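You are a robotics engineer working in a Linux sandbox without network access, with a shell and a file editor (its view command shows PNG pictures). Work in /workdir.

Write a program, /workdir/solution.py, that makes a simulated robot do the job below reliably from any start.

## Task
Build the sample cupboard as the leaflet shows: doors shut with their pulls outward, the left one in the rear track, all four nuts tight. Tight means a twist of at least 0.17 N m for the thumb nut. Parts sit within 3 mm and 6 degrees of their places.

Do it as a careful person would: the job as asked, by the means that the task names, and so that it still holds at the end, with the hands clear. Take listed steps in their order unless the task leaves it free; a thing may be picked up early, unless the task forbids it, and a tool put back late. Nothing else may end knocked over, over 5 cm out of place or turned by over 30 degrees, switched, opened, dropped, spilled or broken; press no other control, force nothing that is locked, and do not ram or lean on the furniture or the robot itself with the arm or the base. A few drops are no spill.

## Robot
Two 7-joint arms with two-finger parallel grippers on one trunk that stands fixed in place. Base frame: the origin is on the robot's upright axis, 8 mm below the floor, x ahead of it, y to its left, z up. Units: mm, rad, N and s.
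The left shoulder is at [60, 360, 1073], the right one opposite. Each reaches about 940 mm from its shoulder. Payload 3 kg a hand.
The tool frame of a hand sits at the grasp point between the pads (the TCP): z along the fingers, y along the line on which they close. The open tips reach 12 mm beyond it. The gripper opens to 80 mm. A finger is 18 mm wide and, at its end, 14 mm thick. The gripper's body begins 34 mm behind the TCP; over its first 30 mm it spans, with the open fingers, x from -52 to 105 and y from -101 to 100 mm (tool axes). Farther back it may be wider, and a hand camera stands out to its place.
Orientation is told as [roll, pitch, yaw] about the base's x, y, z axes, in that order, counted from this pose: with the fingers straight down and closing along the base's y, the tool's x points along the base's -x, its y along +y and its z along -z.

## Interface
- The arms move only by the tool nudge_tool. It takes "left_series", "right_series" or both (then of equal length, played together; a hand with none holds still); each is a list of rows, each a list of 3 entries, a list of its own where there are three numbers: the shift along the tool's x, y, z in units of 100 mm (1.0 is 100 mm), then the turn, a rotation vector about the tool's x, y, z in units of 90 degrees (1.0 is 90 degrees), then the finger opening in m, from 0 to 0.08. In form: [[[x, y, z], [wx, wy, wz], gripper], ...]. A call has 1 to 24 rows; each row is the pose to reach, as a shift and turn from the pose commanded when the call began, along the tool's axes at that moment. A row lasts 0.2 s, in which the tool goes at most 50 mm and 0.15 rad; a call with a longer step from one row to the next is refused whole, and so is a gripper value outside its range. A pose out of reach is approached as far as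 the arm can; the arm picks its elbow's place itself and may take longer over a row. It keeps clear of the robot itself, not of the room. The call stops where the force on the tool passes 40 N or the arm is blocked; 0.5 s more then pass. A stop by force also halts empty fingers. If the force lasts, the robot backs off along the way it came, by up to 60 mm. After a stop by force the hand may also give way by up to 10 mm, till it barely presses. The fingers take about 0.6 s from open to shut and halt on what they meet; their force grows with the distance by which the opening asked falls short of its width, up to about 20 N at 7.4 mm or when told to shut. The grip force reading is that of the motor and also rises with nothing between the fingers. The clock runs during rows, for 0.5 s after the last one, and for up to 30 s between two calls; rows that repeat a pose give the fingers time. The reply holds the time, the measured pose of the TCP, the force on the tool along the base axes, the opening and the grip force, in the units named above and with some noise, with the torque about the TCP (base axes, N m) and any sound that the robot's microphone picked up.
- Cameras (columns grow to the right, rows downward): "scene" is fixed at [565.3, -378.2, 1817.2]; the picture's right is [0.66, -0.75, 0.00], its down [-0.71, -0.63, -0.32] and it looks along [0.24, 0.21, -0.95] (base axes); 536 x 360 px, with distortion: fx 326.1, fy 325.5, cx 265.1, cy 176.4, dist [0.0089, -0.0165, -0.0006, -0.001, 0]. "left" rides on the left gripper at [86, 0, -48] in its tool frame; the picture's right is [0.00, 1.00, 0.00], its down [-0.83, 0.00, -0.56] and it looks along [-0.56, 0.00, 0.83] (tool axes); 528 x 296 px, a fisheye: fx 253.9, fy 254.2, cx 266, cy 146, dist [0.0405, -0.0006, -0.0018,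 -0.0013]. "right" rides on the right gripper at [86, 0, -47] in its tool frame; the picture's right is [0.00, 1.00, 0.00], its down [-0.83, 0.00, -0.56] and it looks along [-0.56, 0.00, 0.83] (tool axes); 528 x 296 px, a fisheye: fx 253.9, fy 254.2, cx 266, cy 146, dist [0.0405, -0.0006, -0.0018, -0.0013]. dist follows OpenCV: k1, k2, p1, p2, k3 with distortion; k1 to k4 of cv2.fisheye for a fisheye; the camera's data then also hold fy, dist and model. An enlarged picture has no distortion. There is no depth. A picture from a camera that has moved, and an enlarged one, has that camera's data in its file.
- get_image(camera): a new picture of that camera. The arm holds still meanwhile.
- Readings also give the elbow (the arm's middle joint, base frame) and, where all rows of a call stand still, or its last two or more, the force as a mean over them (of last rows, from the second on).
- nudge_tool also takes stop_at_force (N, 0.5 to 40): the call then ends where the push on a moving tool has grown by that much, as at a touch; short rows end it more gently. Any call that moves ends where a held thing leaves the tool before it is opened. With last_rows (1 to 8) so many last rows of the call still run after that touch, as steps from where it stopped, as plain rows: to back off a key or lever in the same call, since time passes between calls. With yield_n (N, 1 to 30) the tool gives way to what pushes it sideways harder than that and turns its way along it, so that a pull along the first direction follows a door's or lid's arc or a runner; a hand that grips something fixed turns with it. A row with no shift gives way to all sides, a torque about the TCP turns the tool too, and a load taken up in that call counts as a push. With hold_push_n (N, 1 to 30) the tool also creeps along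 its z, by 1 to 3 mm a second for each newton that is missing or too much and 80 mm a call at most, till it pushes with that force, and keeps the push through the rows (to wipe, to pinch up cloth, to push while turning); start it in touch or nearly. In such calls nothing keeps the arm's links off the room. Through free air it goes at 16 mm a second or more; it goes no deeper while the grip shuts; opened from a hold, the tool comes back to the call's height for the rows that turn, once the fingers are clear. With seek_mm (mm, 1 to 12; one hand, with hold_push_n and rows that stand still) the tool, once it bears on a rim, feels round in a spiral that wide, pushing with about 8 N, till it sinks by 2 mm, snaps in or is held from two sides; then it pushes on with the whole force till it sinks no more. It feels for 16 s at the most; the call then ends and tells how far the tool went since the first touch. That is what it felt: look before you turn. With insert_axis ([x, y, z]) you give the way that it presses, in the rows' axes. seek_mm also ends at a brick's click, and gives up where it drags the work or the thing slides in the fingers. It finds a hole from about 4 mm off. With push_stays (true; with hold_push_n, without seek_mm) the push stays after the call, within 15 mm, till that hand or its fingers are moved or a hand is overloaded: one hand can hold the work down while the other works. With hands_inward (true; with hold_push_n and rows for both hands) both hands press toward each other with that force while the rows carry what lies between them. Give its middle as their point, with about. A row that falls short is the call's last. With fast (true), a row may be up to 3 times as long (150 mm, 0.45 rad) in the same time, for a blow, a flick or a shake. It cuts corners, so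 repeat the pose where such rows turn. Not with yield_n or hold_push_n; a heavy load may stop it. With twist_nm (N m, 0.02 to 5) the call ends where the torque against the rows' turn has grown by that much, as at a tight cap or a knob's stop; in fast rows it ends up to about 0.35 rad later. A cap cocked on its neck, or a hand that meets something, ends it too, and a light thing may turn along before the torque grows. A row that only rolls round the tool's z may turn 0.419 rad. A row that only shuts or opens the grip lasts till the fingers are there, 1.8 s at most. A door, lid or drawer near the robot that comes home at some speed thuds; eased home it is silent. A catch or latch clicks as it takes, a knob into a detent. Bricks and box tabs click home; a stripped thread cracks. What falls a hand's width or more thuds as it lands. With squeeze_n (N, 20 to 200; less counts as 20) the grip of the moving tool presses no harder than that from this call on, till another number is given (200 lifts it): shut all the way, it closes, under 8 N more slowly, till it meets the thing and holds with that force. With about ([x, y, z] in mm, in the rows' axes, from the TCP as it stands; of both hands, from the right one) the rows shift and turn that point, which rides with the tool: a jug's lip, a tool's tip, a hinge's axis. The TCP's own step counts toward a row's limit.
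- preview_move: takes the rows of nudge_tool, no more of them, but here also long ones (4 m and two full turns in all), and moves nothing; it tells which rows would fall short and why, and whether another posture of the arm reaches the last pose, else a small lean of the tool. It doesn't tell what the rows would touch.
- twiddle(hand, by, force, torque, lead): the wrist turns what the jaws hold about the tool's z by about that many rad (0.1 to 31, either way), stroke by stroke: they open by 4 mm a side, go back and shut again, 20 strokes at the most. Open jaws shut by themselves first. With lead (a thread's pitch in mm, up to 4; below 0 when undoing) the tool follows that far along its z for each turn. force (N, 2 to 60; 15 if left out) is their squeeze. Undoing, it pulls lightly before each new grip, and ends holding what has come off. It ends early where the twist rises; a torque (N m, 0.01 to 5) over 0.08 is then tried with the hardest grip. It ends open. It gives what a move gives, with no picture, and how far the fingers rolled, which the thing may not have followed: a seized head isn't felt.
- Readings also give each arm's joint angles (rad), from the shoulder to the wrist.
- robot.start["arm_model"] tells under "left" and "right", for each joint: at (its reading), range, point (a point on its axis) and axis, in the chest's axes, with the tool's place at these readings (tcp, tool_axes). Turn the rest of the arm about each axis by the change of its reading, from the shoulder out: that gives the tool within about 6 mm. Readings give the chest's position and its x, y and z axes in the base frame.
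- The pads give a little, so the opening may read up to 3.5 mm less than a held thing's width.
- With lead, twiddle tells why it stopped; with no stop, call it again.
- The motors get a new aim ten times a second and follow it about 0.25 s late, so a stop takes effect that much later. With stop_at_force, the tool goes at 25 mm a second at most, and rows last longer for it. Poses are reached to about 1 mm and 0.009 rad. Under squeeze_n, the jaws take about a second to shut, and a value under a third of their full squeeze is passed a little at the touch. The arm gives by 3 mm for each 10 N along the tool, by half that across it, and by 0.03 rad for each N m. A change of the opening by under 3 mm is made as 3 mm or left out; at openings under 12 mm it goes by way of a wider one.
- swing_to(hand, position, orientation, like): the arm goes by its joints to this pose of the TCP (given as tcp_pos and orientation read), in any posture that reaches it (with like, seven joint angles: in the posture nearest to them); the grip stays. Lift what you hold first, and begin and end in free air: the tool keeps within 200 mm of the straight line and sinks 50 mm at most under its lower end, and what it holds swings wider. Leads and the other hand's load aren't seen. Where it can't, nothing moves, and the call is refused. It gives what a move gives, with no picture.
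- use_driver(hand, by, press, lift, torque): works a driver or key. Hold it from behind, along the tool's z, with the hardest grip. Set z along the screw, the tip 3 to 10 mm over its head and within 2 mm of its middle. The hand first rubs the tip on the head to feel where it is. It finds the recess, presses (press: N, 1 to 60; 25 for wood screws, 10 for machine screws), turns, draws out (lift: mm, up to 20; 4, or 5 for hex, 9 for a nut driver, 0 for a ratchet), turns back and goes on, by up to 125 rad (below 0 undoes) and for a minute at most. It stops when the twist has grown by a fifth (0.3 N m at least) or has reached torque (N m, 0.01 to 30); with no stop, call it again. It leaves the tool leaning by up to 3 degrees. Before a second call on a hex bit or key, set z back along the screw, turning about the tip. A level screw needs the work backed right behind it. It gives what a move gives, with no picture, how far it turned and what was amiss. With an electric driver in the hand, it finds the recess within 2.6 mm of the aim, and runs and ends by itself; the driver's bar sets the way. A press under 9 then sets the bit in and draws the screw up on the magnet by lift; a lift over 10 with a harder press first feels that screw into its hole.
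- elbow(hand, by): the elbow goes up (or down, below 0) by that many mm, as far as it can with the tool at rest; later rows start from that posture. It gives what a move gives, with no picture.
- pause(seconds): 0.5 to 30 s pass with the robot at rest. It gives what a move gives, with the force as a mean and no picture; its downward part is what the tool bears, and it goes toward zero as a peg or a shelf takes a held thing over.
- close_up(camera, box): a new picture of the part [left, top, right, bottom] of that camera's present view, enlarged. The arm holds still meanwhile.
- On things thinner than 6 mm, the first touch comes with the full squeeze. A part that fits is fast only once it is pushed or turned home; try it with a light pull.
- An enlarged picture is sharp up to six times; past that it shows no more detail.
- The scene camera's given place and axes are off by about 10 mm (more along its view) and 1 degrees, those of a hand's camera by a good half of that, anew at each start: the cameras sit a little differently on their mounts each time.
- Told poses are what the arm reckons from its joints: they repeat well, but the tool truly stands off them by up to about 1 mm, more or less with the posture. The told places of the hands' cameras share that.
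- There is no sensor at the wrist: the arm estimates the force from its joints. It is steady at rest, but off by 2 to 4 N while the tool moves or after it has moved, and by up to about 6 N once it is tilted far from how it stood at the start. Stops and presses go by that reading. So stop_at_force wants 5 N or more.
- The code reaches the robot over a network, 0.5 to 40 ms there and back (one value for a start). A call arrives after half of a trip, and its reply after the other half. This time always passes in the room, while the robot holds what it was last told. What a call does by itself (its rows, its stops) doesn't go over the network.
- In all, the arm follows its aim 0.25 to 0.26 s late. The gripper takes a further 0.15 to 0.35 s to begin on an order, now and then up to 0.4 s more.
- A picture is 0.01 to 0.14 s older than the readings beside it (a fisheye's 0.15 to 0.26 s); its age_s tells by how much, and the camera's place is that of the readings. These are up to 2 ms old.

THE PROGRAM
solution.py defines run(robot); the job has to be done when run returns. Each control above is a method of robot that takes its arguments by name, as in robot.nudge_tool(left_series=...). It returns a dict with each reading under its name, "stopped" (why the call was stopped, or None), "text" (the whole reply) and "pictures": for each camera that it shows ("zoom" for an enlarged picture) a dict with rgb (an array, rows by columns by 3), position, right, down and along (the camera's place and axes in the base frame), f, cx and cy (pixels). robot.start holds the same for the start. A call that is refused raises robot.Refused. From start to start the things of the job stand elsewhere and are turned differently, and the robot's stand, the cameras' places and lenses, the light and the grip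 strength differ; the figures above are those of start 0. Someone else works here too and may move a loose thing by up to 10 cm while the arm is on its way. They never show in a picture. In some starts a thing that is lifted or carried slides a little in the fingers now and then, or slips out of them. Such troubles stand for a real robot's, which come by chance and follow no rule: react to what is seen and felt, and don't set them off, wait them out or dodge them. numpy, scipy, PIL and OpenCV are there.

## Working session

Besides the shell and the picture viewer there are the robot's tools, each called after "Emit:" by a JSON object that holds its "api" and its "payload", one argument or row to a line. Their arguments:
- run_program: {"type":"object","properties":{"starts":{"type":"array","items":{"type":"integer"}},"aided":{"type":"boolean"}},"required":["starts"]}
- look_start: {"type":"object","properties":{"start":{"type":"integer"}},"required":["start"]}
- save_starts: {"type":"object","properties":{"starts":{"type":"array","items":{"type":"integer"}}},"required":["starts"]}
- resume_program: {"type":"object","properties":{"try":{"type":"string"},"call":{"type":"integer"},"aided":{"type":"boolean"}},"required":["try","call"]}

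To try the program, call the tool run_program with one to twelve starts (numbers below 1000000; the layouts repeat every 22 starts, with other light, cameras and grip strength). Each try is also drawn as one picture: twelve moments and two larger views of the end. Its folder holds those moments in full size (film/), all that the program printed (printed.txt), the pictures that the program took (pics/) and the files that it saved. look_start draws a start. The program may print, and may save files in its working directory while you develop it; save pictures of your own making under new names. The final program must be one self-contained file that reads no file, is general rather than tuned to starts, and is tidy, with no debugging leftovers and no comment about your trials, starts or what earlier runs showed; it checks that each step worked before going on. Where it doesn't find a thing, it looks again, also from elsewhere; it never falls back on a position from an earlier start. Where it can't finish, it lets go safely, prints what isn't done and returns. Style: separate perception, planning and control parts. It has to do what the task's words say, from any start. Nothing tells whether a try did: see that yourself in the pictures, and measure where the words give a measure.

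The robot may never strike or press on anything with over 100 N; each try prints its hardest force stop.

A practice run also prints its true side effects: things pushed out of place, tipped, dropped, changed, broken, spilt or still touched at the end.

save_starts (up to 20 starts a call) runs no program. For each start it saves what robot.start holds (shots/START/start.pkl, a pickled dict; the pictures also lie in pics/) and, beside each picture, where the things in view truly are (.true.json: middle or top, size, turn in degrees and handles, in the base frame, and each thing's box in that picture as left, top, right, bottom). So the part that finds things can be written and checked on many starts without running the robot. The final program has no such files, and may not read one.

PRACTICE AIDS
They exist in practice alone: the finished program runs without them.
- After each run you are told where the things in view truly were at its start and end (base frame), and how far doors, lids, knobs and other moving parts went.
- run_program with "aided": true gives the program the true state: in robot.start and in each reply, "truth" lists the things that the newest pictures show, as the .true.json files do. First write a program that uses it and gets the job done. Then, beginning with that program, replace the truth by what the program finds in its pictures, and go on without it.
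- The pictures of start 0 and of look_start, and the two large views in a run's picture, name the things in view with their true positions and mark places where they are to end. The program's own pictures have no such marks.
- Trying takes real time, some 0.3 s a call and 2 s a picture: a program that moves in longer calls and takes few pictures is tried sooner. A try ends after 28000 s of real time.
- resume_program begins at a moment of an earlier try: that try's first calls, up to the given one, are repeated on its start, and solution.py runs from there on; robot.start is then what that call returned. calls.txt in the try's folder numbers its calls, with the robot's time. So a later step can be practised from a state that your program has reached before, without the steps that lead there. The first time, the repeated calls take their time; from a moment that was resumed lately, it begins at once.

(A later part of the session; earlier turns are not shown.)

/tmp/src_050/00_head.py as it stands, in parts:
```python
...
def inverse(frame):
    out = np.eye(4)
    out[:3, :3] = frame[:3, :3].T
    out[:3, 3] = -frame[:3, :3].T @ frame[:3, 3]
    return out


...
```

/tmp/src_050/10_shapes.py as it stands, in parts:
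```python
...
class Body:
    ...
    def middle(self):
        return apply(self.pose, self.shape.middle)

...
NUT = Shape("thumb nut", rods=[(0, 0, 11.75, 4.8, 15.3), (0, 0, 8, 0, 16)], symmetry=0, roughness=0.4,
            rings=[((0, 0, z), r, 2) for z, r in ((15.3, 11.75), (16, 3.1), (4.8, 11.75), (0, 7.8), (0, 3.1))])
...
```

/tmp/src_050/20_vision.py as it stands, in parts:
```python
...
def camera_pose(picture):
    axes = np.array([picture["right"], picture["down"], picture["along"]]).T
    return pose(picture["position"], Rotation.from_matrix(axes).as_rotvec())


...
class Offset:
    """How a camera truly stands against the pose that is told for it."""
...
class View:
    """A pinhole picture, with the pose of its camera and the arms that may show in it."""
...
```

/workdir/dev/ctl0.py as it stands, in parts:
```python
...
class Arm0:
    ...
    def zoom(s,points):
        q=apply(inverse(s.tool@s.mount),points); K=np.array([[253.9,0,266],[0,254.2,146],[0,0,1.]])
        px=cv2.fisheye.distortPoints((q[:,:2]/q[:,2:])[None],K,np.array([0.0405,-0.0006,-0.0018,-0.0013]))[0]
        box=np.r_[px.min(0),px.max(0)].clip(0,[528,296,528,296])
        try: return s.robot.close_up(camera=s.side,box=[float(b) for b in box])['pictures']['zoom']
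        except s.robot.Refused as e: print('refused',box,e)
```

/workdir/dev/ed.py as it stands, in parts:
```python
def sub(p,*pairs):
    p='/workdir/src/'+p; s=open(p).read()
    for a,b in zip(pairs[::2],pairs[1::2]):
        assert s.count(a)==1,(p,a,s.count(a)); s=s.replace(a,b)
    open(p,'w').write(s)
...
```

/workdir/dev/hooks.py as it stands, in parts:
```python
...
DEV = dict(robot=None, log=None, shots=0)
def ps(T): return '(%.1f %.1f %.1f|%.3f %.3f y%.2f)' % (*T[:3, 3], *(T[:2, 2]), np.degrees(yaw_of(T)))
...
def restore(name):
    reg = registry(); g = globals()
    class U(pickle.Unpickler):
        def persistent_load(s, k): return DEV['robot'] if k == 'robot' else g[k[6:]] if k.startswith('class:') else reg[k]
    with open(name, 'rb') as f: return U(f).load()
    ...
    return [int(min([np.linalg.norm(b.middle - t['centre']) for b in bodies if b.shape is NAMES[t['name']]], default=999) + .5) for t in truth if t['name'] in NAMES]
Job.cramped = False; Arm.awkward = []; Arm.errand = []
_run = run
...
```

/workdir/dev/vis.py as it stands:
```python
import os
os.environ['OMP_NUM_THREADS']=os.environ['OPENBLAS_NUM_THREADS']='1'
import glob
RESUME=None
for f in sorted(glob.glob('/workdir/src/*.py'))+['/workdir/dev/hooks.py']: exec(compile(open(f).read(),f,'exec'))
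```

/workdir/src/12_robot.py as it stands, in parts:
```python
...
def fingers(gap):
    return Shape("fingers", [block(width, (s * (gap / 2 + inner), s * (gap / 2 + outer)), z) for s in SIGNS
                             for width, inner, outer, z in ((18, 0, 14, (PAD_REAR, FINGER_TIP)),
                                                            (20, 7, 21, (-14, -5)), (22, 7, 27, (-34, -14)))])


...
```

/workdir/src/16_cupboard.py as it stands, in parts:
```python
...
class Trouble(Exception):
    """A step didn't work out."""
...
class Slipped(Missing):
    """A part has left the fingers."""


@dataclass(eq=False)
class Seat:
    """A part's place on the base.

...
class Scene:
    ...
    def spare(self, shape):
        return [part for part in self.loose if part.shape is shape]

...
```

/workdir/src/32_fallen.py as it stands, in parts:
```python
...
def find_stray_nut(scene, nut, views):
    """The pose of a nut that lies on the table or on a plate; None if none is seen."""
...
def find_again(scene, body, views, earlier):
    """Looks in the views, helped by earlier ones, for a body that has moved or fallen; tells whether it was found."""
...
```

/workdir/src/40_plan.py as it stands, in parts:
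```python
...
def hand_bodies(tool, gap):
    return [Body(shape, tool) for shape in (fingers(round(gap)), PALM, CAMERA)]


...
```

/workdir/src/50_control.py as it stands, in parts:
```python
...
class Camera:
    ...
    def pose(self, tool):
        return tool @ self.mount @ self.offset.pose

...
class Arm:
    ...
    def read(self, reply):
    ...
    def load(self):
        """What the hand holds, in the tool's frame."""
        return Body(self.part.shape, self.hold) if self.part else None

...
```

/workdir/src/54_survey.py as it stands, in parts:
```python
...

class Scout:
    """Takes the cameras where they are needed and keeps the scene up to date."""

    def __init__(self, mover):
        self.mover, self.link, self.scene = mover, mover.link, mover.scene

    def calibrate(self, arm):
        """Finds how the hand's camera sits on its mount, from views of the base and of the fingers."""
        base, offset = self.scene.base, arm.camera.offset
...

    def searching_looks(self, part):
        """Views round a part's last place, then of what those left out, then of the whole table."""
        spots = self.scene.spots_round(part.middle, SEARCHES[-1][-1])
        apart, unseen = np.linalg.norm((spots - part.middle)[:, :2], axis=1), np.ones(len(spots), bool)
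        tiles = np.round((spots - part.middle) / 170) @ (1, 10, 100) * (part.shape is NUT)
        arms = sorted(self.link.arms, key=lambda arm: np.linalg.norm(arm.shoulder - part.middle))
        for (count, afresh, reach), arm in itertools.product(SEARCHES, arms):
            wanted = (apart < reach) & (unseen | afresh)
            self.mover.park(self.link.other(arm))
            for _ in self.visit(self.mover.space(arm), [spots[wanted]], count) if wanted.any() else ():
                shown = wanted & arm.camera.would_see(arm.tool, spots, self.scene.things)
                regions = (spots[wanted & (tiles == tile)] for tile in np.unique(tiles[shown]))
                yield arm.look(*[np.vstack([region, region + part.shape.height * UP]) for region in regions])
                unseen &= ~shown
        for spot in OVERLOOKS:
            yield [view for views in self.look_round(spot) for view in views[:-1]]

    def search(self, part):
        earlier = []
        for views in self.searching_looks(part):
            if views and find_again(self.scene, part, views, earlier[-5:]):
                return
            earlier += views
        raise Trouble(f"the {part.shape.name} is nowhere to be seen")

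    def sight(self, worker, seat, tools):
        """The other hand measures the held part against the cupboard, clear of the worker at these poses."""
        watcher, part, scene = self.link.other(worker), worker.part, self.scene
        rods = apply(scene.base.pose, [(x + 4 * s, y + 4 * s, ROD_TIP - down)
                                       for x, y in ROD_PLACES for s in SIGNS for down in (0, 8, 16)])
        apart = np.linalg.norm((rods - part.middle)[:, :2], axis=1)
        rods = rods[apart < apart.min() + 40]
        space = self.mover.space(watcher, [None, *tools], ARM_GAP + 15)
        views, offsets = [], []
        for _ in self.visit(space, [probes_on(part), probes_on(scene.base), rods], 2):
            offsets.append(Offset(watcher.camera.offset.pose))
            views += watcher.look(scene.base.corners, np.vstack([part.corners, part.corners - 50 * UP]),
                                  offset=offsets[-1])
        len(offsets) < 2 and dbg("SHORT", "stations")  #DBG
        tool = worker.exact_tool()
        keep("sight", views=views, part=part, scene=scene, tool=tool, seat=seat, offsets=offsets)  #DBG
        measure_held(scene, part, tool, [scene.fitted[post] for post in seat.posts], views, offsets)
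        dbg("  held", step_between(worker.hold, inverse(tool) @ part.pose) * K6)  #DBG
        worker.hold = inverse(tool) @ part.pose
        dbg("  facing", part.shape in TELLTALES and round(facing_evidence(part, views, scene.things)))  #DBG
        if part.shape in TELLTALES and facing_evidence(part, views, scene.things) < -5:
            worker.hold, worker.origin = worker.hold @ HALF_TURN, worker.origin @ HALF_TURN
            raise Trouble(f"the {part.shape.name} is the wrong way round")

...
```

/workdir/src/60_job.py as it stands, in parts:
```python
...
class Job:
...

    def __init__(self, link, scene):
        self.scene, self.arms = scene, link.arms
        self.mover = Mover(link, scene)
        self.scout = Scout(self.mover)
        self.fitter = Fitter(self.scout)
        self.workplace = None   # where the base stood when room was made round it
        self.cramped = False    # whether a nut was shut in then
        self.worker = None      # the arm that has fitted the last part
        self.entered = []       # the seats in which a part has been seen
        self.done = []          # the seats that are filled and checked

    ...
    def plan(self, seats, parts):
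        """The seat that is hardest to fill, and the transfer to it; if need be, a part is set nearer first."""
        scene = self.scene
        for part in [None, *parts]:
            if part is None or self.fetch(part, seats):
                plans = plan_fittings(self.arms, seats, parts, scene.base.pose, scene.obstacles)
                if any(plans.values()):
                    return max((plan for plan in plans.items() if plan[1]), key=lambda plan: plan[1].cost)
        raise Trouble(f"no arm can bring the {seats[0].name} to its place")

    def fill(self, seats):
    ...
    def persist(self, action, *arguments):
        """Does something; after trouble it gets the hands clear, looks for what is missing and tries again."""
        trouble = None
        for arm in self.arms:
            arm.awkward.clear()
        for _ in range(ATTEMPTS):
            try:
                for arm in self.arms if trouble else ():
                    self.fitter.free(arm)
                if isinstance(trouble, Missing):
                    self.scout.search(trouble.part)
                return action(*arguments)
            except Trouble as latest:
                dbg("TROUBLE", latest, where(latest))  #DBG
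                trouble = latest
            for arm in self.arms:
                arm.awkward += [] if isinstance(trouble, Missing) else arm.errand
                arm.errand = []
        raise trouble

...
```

View /tmp/m.png

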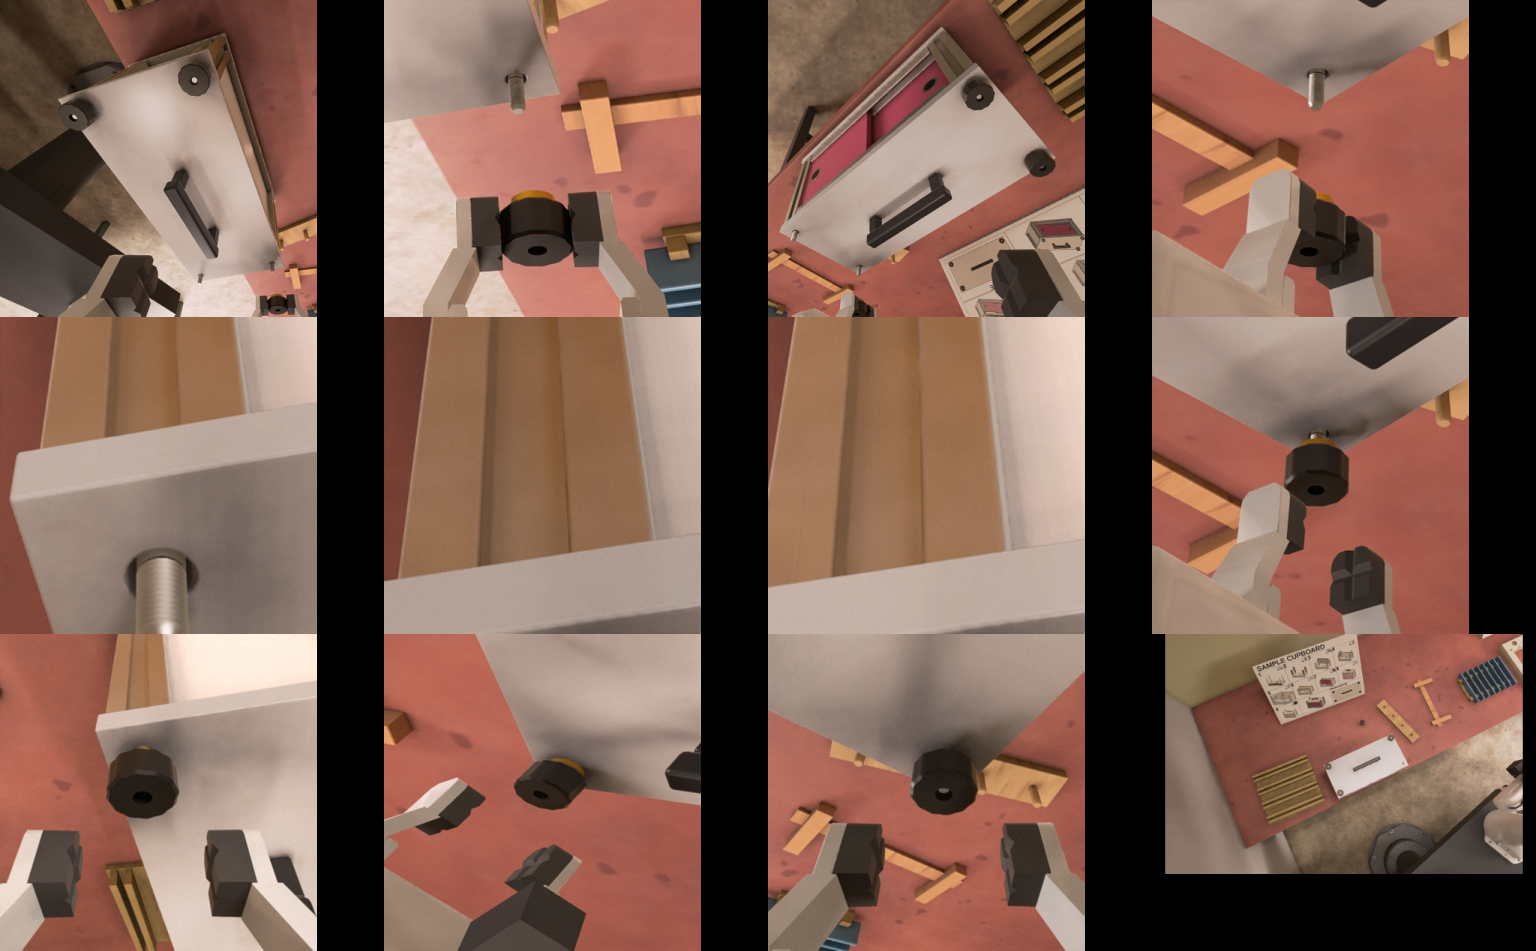

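```bash
cd /workdir && python3 - <<'E'
import glob,json,re,cv2
import numpy as np
r='/workdir/runs/056_start276'
fs=sorted(glob.glob(r+'/film/*.png')); print([f.split('/')[-1] for f in fs])
ims=[cv2.resize(cv2.imread(f)[80:280,220:440],None,fx=1.7,fy=1.7,interpolation=cv2.INTER_CUBIC) for f in fs]
cv2.imwrite('/tmp/m.png',np.vstack([np.hstack(ims[i:i+4]) for i in (0,4,8)]))
fs=sorted(glob.glob(r+'/pics/*zoom.json'),key=lambda f:int(re.findall(r'(\d+)_zoom',f)[0]))
o=[]
for f in fs:
    j=json.load(open(f)); n=int(re.findall(r'(\d+)_zoom',f)[0])
    if not(90<n<290 or 780<n<1272): continue
    h,w=cv2.imread(f[:-4]+'png').shape[:2]; p=np.array(j['position'])
    d=np.array(j['along'])+np.array(j['right'])*(w/2-j['cx'])/j['f']+np.array(j['down'])*(h/2-j['cy'])/j['f']
    q=p+d*(738-p[2])/d[2]
    if j['f']<1500: o.append('%d:z%d f%d(%d,%d)'%(n,p[2],j['f'],q[0],q[1]))
print(' '.join(o))
E
W=120 dev/d 053_start254 "aside|workplace|take thumb"
```

```text
['00_0s.png', '01_46s.png', '02_109s.png', '03_192s.png', '04_334s.png', '05_476s.png', '06_725s.png', '07_942s.png', '08_1159s.png', '09_1431s.png', '10_1674s.png', '11_2001s.png']
91:z1060 f530(784,-13) 92:z1060 f268(1151,-56) 99:z882 f813(514,-290) 124:z844 f650(630,29) 143:z941 f718(538,-46) 144:z941 f486(647,-81) 145:z941 f999(756,-88) 146:z941 f673(625,33) 147:z941 f793(788,41) 148:z941 f1142(647,214) 149:z941 f1390(764,200) 159:z847 f655(630,34) 172:z941 f677(632,-97) 173:z941 f1039(767,-81) 174:z941 f589(604,49) 175:z941 f856(785,65) 176:z941 f813(642,202) 177:z941 f1212(774,205) 186:z881 f791(634,87) 207:z845 f660(590,-21) 237:z845 f653(611,-89) 255:z928 f1119(752,-424) 256:z928 f1039(812,-398) 257:z928 f1231(817,-255) 258:z928 f878(840,-446) 267:z940 f609(830,-580) 268:z940 f813(921,-531) 269:z940 f905(674,-426) 270:z940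 f629(843,-431) 271:z940 f430(984,-413) 272:z940 f1364(684,-279) 273:z940 f718(830,-260) 274:z940 f830(961,-297) 279:z929 f1208(750,-422) 280:z929 f1251(809,-394) 281:z929 f1320(813,-236) 282:z929 f1059(836,-448) 288:z865 f123(721,-89) 785:z958 f414(574,-46) 786:z1139 f1128(574,73) 807:z950 f469(809,344) 821:z1111 f628(679,-57) 822:z1111 f689(731,324) 826:z1111 f546(614,-41) 827:z1111 f761(244,328) 843:z948 f439(529,-169) 844:z1111 f1278(497,-43) 856:z1004 f506(618,-604) 863:z883 f268(676,-526) 879:z941 f209(645,-431) 883:z939 f206(656,-432) 888:z978 f430(687,-412) 892:z1009 f588(645,-468) 896:z891 f267(684,-514) 910:z1095 f437(610,-127) 911:z1095 f389(528,-216) 915:z1125 f475(720,-28) 916:z1125 f422(892,-153) 931:z1125 f480(798,-113) 932:z991 f196(657,22) 939:z844 f719(768,-418) 947:z937 f832(664,-518) 948:z937 f530(766,-576) 949:z937 f968(908,-544) 950:z937 f540(606,-414) 951:z937 f660(757,-423) 952:z937 f853(930,-415) 953:z937 f999(637,-275) 954:z937 f862(764,-253) 959:z938 f992(606,-540) 960:z938 f536(744,-571) 961:z938 f834(848,-513) 962:z938 f862(583,-413) 963:z938 f662(754,-420) 964:z938 f535(906,-410) 966:z938 f862(746,-248) 967:z938 f986(875,-270) 984:z989 f1204(777,-452) 985:z989 f1025(927,-449) 986:z989 f1310(639,-322) 987:z989 f847(777,-295) 988:z989 f915(895,-313) 995:z990 f1284(646,-583) 996:z990 f1081(775,-608) 998:z990 f699(603,-441) 999:z990 f1008(762,-447) 1000:z990 f1450(936,-458) 1001:z990 f1200(639,-313) 1002:z990 f1243(762,-298) 1012:z846 f632(810,-392) 1029:z1094 f436(651,-139) 1030:z1094 f1399(364,-82) 1034:z1093 f655(660,-112) 1035:z1093 f1222(588,-175) 1046:z1093 f1293(590,-102) 1047:z983 f558(634,261) 1136:z978 f585(747,-57) 1141:z847 f696(829,-260) 1153:z1094 f657(547,-86) 1154:z1094 f1376(585,-180) 1158:z1124 f641(688,-96) 1159:z1124 f1427(889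,-185) 1173:z1124 f1490(837,-118) 1174:z980 f540(741,238) 1254:z979 f592(839,-98) 1258:z846 f703(848,-445) 1270:z1092 f395(507,-39) 1271:z1092 f1437(511,-513)
81 aside (518.8 -293.4 729.8|0.000 0.000 y-0.00) (751.4 -425.4 730.7|0.000 0.000 y120.71)
81 take thumb nut right 0.83 (0.3 -0.1 14.0|0.138 -0.057 y-22.50) 2
100 aside (591.0 -27.3 729.5|-0.000 0.000 y0.00) (816.8 -256.0 730.7|0.000 0.000 y120.71)
100 take thumb nut right 0.95 (0.0 0.0 14.0|0.000 0.000 y67.50) 2
123 aside (606.3 -85.0 729.5|-0.000 0.000 y0.00) (809.7 -439.4 730.7|0.000 0.000 y30.71)
123 take thumb nut right 0.29 (0.0 0.0 14.0|0.000 0.000 y33.75) 2
142 aside (625.3 33.3 729.7|0.000 -0.000 y0.00) (795.7 -394.9 730.7|0.000 0.000 y120.71)
142 take thumb nut right 0.71 (-0.4 0.1 14.0|-0.147 0.029 y-11.25) 2
164 workplace (721.1 -90.5 730.9|0.000 -0.000 y-100.28) (611.8 -64.2 730.9|0.000 0.000 y-104.29)
750 take thumb nut right 0.1 (0.0 0.0 12.0|0.000 0.000 y-78.75) 0
884 take thumb nut right 0.1 (0.0 0.0 12.0|0.000 0.000 y-45.00) 0
1022 take thumb nut right 0.04 (0.0 0.0 12.0|0.000 0.000 y11.25) 0
1137 take thumb nut right 0.2 (0.0 0.0 12.0|0.000 0.000 y-90.00) 0
```

View /tmp/m.png

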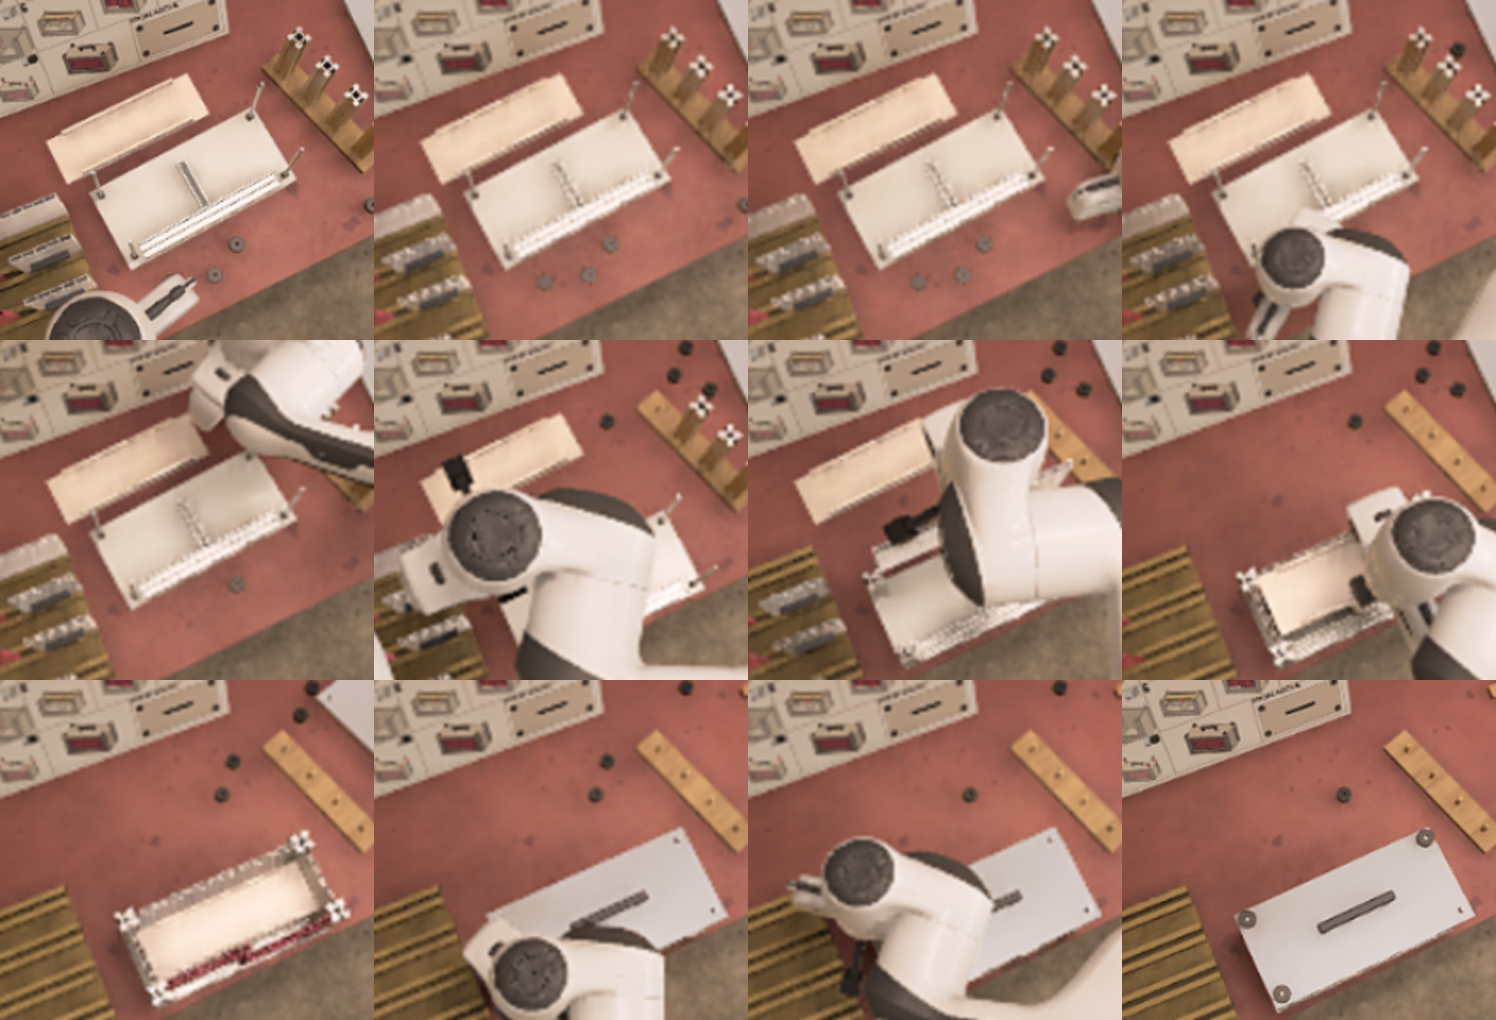

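```bash
cd /workdir && P=runs/056_start276/pics; python3 mont.py /tmp/m.png 4 0.55 $P/954_zoom.png $P/966_zoom.png $P/987_zoom.png $P/995_zoom.png $P/998_zoom.png $P/999_zoom.png $P/1001_zoom.png $P/1002_zoom.png; sed -n 1,214p src/32_fallen.py | grep -v "^$" | awk '/^def (find_again|find_nut|nut_|is_supported|find_fallen)/,/^def zzz/' | head -130; grep -n "^SEARCHES" src/54_survey.py
```

```text
def find_again(scene, body, views, earlier):
    """Looks in the views, helped by earlier ones, for a body that has moved or fallen; tells whether it was found."""
    frame = find_shifted(scene, body, views) if len(scene.group_of(body)) > 1 or body is scene.base else None
    if frame is not None:
        dbg("  found in group", body.shape.name, ps(body.pose), ps(frame))  #DBG
        scene.note(body, frame)
        return True
    if body.shape is NUT:
        frame = find_stray_nut(scene, body, views)
    elif body in scene.loose and earlier:
        keep("tumbled", views=earlier + views, part=body, scene=scene)  #DBG
        frame = find_tumbled(scene, body, earlier + views)
    if frame is not None:
        dbg("  found", body.shape.name, ps(body.pose), ps(frame))  #DBG
        body.pose = frame
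        track_neighbours(scene, body, earlier + views)
    return frame is not None
# ======================================================================
# Perception: measuring parts against the cupboard
# ======================================================================
def track_cupboard(scene, landmark, views):
    """Measures where the cupboard stands, by one of its parts; tells whether that was seen."""
    fit = relocate(landmark, views, (1.5, 1.5, 0.5, 0.001, 0.001, 0.008), scene.things)
    dbg("  tracked", round(fit.score, 2), step_between(landmark.pose, fit.pose) * K6)  #DBG
    if fit.score > SEEN - 0.1:
        scene.note(scene.base, upright(fit.pose @ inverse(landmark.pose) @ scene.base.pose))
    return fit.score > SEEN - 0.1
def measure_held(scene, part, tool, posts, views, offsets):
    """Measures a held part, the cupboard and some of its posts in the same views."""
    base = scene.base
    if not track_cupboard(scene, base, views):
        raise Missing(base)
    fit = relocate(part, views, (2, 1.0, 2.5, 0.012, 0.04, 0.012), scene.things, tool)
    if fit.score < SEEN - 0.1:
        raise Trouble(f"the {part.shape.name} isn't seen in the hand")
    part.pose, before = fit.pose, base.pose
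    freedom = {base: (1, 1, 1, 0.001, 0.001, 0.005), part: (1.5, 1.5, 1.5, 0.01, 0.01, 0.02),
               **{post: (0.5, 0.5, 0.3, 0.003, 0.003, 0.05) for post in posts},
               **{offset: (0.4, 0.4, 0.4, 0.0015, 0.0015, 0.0015) for offset in offsets}}
    score = (  #DBG
    adjust([(body, views) for body in (base, part, *posts)], freedom, scene.things)
    )  #DBG
    for body in without(scene.fitted.values(), *posts):
        body.pose = base.pose @ inverse(before) @ body.pose
    dbg("  adjusted", round(fit.score, 2), round(score, 2), step_between(before, base.pose) * K6)  #DBG
def measure_fitted(scene, part, views):
    """The pose of a part that was let go in the cupboard; None if it isn't seen."""
    track_cupboard(scene, scene.fitted[TOP_SEAT] if part.shape is NUT else scene.base, views)
    for view in views:
        view.offset = Offset(view.offset.pose)
        adjust([(body, [view]) for body in without(scene.cupboard, part)],
               {view.offset: (1, 1, 1, 0.002, 0.002, 0.002)}, scene.things)
    fit = relocate(part, views, (1.5, 1.5, 2, 0.015, 0.012, 0.02), scene.things)
    dbg("  inspected", round(fit.score, 2), step_between(part.pose, fit.pose) * K6)  #DBG
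    return fit.pose if fit.score > SEEN - 0.05 and (part.pose - fit.pose)[2, 3] < 5 else None
12:SEARCHES = ((2, True, 200), (1, False, 200), (2, False, 390))
```

View /tmp/m.png

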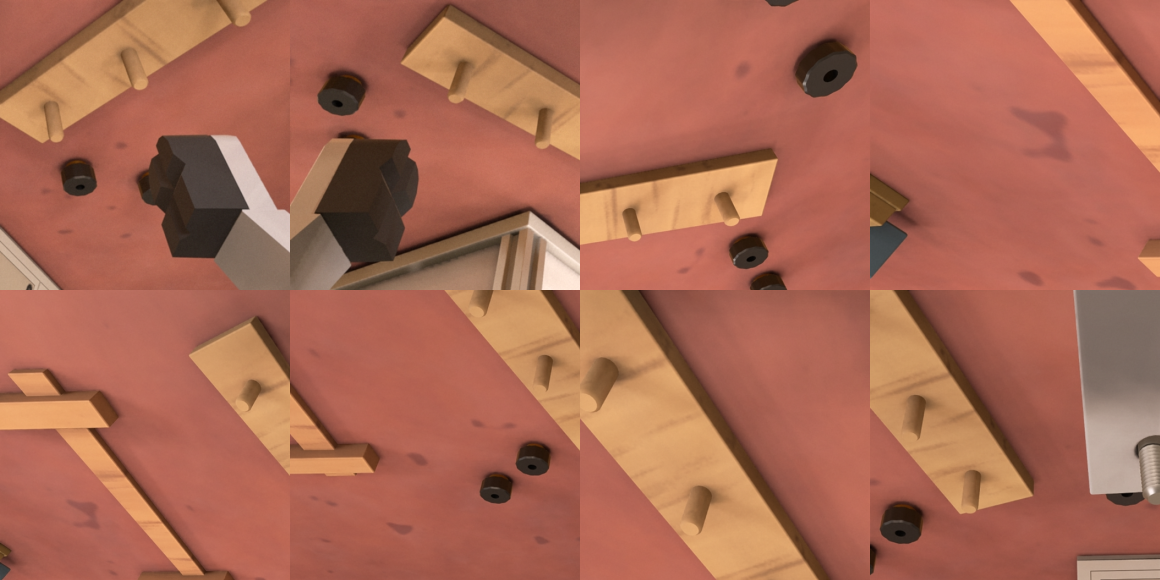

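```bash
cd /workdir && grep -n "def find_stray_nut" -B32 -A30 src/3*.py | cut -d- -f3- | grep -v "^$"; cat > /tmp/t.py <<'E'
exec(open('/workdir/dev/vis.py').read())
import json
DEV['loud']=1
f=[f for f in sorted(glob.glob('runs/053_start254/job_*.pkl')) if '0750' in f][0]
job=restore(f)['job']; scene=job.scene
nuts=scene.spare(NUT); print([n.middle for n in nuts])
def V(n):
    b='runs/056_start276/pics/%d_zoom'%n; j=json.load(open(b+'.json')); j['rgb']=cv2.imread(b+'.png')[:,:,::-1]; j['file']=b+'.png'
    arm=job.arms[1 if n<970 or n>990 else 0]; tool=camera_pose(j)@inverse(arm.camera.mount)
    return View(j,Offset(np.eye(4)),hand_bodies(tool,80)[:2])
nut=min(nuts,key=lambda n:np.hypot(*(n.middle[:2]-(751,-425))))
min(nuts,key=lambda n:np.hypot(*(n.middle[:2]-(810,-439)))).pose[:2,3]=(832,-448)
for ns in ([947,948,949,950,951,952,953,954],[959,960,961,962,963,964,965,966,967],[984,985,986,987,988],[995,996,997,998,999,1000,1001,1002]):
    fr=find_stray_nut(scene,nut,[V(n) for n in ns]); print(ns[0],fr is not None and ps(fr))
E
python3 /tmp/t.py | cut -c1-140 | tail -30
```

```text
def find_tumbled(scene, part, views):
    """The part's pose, however it lies or leans; None unless the views agree, the better the fewer they are."""
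    def is_possible(body, overlap):
        return (clearance([body], scene.cupboard + scene.room) > -overlap
                and all(np.linalg.norm(body.middle - other.middle) > 12 for other in others if other.shape is shape))
    def fit_near(frame, sigma):
        fit = locate(Body(shape, frame), views, sigma, others, frame @ at(*shape.middle))
        there = Body(shape, fit.pose)
        dbg("  tumbled", shape.name, ps(fit.pose), round(fit.score, 2), round(clearance([there], supports), 1))  #DBG
        return fit if is_possible(there, 6) and clearance([there], supports) < 8 else Fit(frame)
    shape, others = part.shape, without(scene.things, part)
    supports = [scene.room[0], *(thing for thing in others if thing.shape is not LEAFLET)]
    novelties, guesses = [Novelty(view, others) for view in views], []
    for frame in [part.pose, *poses_along(shape, novel_lines(novelties, scene.room[0], part.middle, 20), novelties)]:
        guess = Body(shape, frame)
        if (len(guesses) < 16 and all(np.linalg.norm(guess.middle - other.middle) > 6 for other in guesses)
                and is_possible(guess, 9)):
            guesses.append(guess)
    fits = [fit_near(guess.pose, (4, 4, 4, 0.05, 0.05, 0.05)) for guess in guesses]
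    for sigma in ((3, 3, 15, 0.03, 0.03, 0.3), (8, 8, 8, 0.1, 0.1, 0.1), (2, 2, 6, 0.02, 0.02, 0.2)):
        fits += [fit_near(fit.pose, sigma) for fit in sorted(fits, key=lambda fit: fit.score)[-3:]]
    best = max(fits, key=lambda fit: fit.score, default=Fit(part.pose))
    if best.score < SEEN + 0.56 / min(len(views), 5):
        return None
    found = Body(shape, min((best.pose @ flip for flip in flips_of(shape)), key=tilt_of))
    return found.pose @ HALF_TURN if shape in TELLTALES and facing_evidence(found, views, others) < 0 else found.pose
src/32_fallen.py:115:def find_stray_nut(scene, nut, views):
    """The pose of a nut that lies on the table or on a plate; None if none is seen."""
    others = without(scene.things, nut)
    for floor in [scene.room[0], *(thing for thing in others if thing.shape in (TOP, BASE, SHELF, RACK))]:
        level = max(scene.table, apply(floor.pose, floor.shape.blocks[0, 1])[2])
        for found in find_nuts(Chart(views, level), 1, others, floor.spans):
            return found.pose
    return None
def find_shifted(scene, body, views):
    """The body's pose if it is seen in its group, wherever that stands on the table; else None."""
    group = scene.group_of(body)
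    foot, others = inverse(at(*group[0].pose[:2, 3], scene.table, yaw_of(group[0].pose))), without(scene.things, *group)
    pattern = [Body(member.shape, foot @ member.pose) for member in group]
    hidden, turns = (2 * len(group) // 3, (at(), HALF_TURN)) if body is scene.base else (0, [at()])
    found = find_group(Chart(views, scene.table), pattern, others, SEEN, hidden)
    if found:
        twin = found[group.index(body)]
        if locate(twin, views, (1.5, 1.5, 0.5, 0.02, 0.006, 0.02), [*others, *found]).score > SEEN + 0.15:
            return min((twin.pose @ turn for turn in turns), key=lambda frame: distance(body.pose, frame)[1])
    return None
def track_neighbours(scene, part, views):
    """Measures the things that a fallen part may have pushed."""
    for thing in without(scene.things, part):
        group = scene.group_of(thing)
        if thing is group[0] and thing.shape is not NUT and part not in group and clearance([part], group) < 25:
            fit = relocate(thing, views, (3, 3, 0.3, 0.001, 0.001, 0.025), scene.things)
            dbg("  neighbour", thing.shape.name, round(fit.score, 2), step_between(thing.pose, fit.pose) * K6)  #DBG
  candidate thumb nut (811.5 -395.6 730.2|-0.000 -0.000 y-0.00) 0.86
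  candidate thumb nut (811.4 -395.6 730.3|-0.000 -0.000 y-0.00) 0.86
947 False
  rests (738.0 -216.0 730.7|0.000 0.000 y0.00) 0.55 0.89 1.6
  rests (516.0 -210.0 730.7|0.000 0.000 y0.00) 0.27 0.47 1.6
  rests (813.0 -408.0 730.7|0.000 0.000 y0.00) 0.46 0.57 1.6
  candidate thumb nut (821.3 -395.4 742.8|-0.971 -0.239 y-152.88) 0.57
  candidate thumb nut (752.5 -215.2 742.8|-0.584 0.812 y-129.40) 0.0
  candidate thumb nut (520.4 -200.2 742.8|-0.691 -0.723 y41.06) 0.0
  rests (549.0 -198.0 745.4|0.000 0.000 y0.00) 0.71 0.73 1.6
  candidate thumb nut (544.6 -193.1 746.2|0.000 0.000 y-0.00) 0.0
959 False
  rests (786.0 -216.0 730.7|0.000 0.000 y0.00) 0.55 0.58 1.6
  candidate thumb nut (811.5 -394.8 731.3|-0.000 0.000 y0.00) 0.81
  candidate thumb nut (811.7 -395.2 731.0|-0.000 0.000 y0.00) 0.8
  candidate thumb nut (786.5 -203.7 730.4|0.000 0.000 y-0.00) 0.0
  rests (633.0 -192.0 885.4|0.000 0.000 y0.00) 0.48 0.64 1.6
  rests (633.0 -222.0 885.4|0.000 0.000 y0.00) 0.37 0.65 1.6
  rests (648.0 -195.0 885.4|0.000 0.000 y0.00) 0.38 0.53 1.6
  candidate thumb nut (640.6 -198.5 897.4|-0.961 0.278 y151.43) 0.0
  candidate thumb nut (630.3 -217.3 897.1|0.963 -0.270 y178.79) 0.0
  candidate thumb nut (636.0 -193.5 897.2|0.963 -0.268 y13.22) 0.0
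984 False
  rests (672.0 -735.0 730.7|0.000 0.000 y0.00) 0.47 0.59 1.6
  rests (672.0 -717.0 730.7|0.000 0.000 y0.00) 0.46 0.58 1.6
  candidate thumb nut (810.7 -393.6 730.9|-0.000 0.000 y0.00) 0.78
  candidate thumb nut (666.1 -734.3 742.5|0.968 0.251 y-93.14) 0.0
  candidate thumb nut (662.4 -721.8 742.7|0.960 0.279 y-172.38) 0.0
  candidate thumb nut (630.8 -198.4 885.7|0.000 0.000 y-0.00) 0.0
995 False
```

```bash
cd /workdir && cp -r src /tmp/src_056 && grep -n "class Scout" -A8 src/54_survey.py && grep -n "searching_looks\|\.search(" src/* && cat > /tmp/e.py <<'E'
exec(open('/workdir/dev/ed.py').read())
sub('16_cupboard.py','''    """A part has left the fingers."""
''','''    """A part has left the fingers."""


class Stranded(Missing):
    """A part can't be taken from where it is thought to be."""
''')
sub('60_job.py','''        raise Trouble(f"no arm can bring the {seats[0].name} to its place")
''','''        raise Stranded(parts[0], "can't be brought to its place by either arm")
''','''self.scout.search(trouble.part)''','''self.scout.search(trouble.part, isinstance(trouble, Stranded))''')
s=open('/workdir/src/54_survey.py').read()
a=s.index('    def searching_looks'); b=s.index('    def sight(')
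old=s[a:b]
new=old[:old.index('    def search(')].replace('def searching_looks(self, part):','def searching_looks(self, part, place):').replace('part.middle','place').replace("Views round a part's last place,","Views round a place where a part was,")+'''    def search(self, part, doubtful=False):
        """Looks for a part till it is seen; if its last place is doubtful, till it is seen elsewhere."""
        last, earlier = part.middle, []
        places = [last, *self.lost_at.get(part, [])] if doubtful else [last]
        if not doubtful:
            self.lost_at[part] = places
        for views in (views for place in places for views in self.searching_looks(part, place) if views):
            if find_again(self.scene, part, views, earlier[-5:]):
                if not doubtful or np.linalg.norm(part.middle - last) > 3:
                    return
            earlier += views
        if not doubtful:
            raise Trouble(f"the {part.shape.name} is nowhere to be seen")

'''
s=s.replace(old,new)
i=s.index('\n',s.index('def __init__',s.index('class Scout'))); i=s.index('\n\n',i)
s=s[:i]+'\n        self.lost_at = {}       # where each part was when it was last missed'+s[i:]
open('/workdir/src/54_survey.py','w').write(s)
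E
python3 /tmp/e.py; sed -i 's/^Job.cramped = False;/Scout.lost_at = {}; Job.cramped = False;/' dev/hooks.py; diff /tmp/src_056/54_survey.py src/54_survey.py | grep '^>' | head -12; python3 build.py
```

```text
39:class Scout:
40-    """Takes the cameras where they are needed and keeps the scene up to date."""
41-
42-    def __init__(self, mover):
43-        self.mover, self.link, self.scene = mover, mover.link, mover.scene
44-
45-    def calibrate(self, arm):
46-        """Finds how the hand's camera sits on its mount, from views of the base and of the fingers."""
47-        base, offset = self.scene.base, arm.camera.offset
src/30_search.py:209:              for place in Chart(views, level).search([Body(BASE, at())], 2)]
src/30_search.py:217:    candidates = ([Body(body.shape, place @ body.pose) for body in group] for place in chart.search(group, 30))
src/54_survey.py:142:    def searching_looks(self, part):
src/54_survey.py:161:        for views in self.searching_looks(part):
src/60_job.py:145:                    self.scout.search(trouble.part)
>         self.lost_at = {}       # where each part was when it was last missed
>     def searching_looks(self, part, place):
>         """Views round a place where a part was, then of what those left out, then of the whole table."""
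>         spots = self.scene.spots_round(place, SEARCHES[-1][-1])
>         apart, unseen = np.linalg.norm((spots - place)[:, :2], axis=1), np.ones(len(spots), bool)
>         tiles = np.round((spots - place) / 170) @ (1, 10, 100) * (part.shape is NUT)
>         arms = sorted(self.link.arms, key=lambda arm: np.linalg.norm(arm.shoulder - place))
>     def search(self, part, doubtful=False):
>         """Looks for a part till it is seen; if its last place is doubtful, till it is seen elsewhere."""
>         last, earlier = part.middle, []
>         places = [last, *self.lost_at.get(part, [])] if doubtful else [last]
>         if not doubtful:
3245 lines
```

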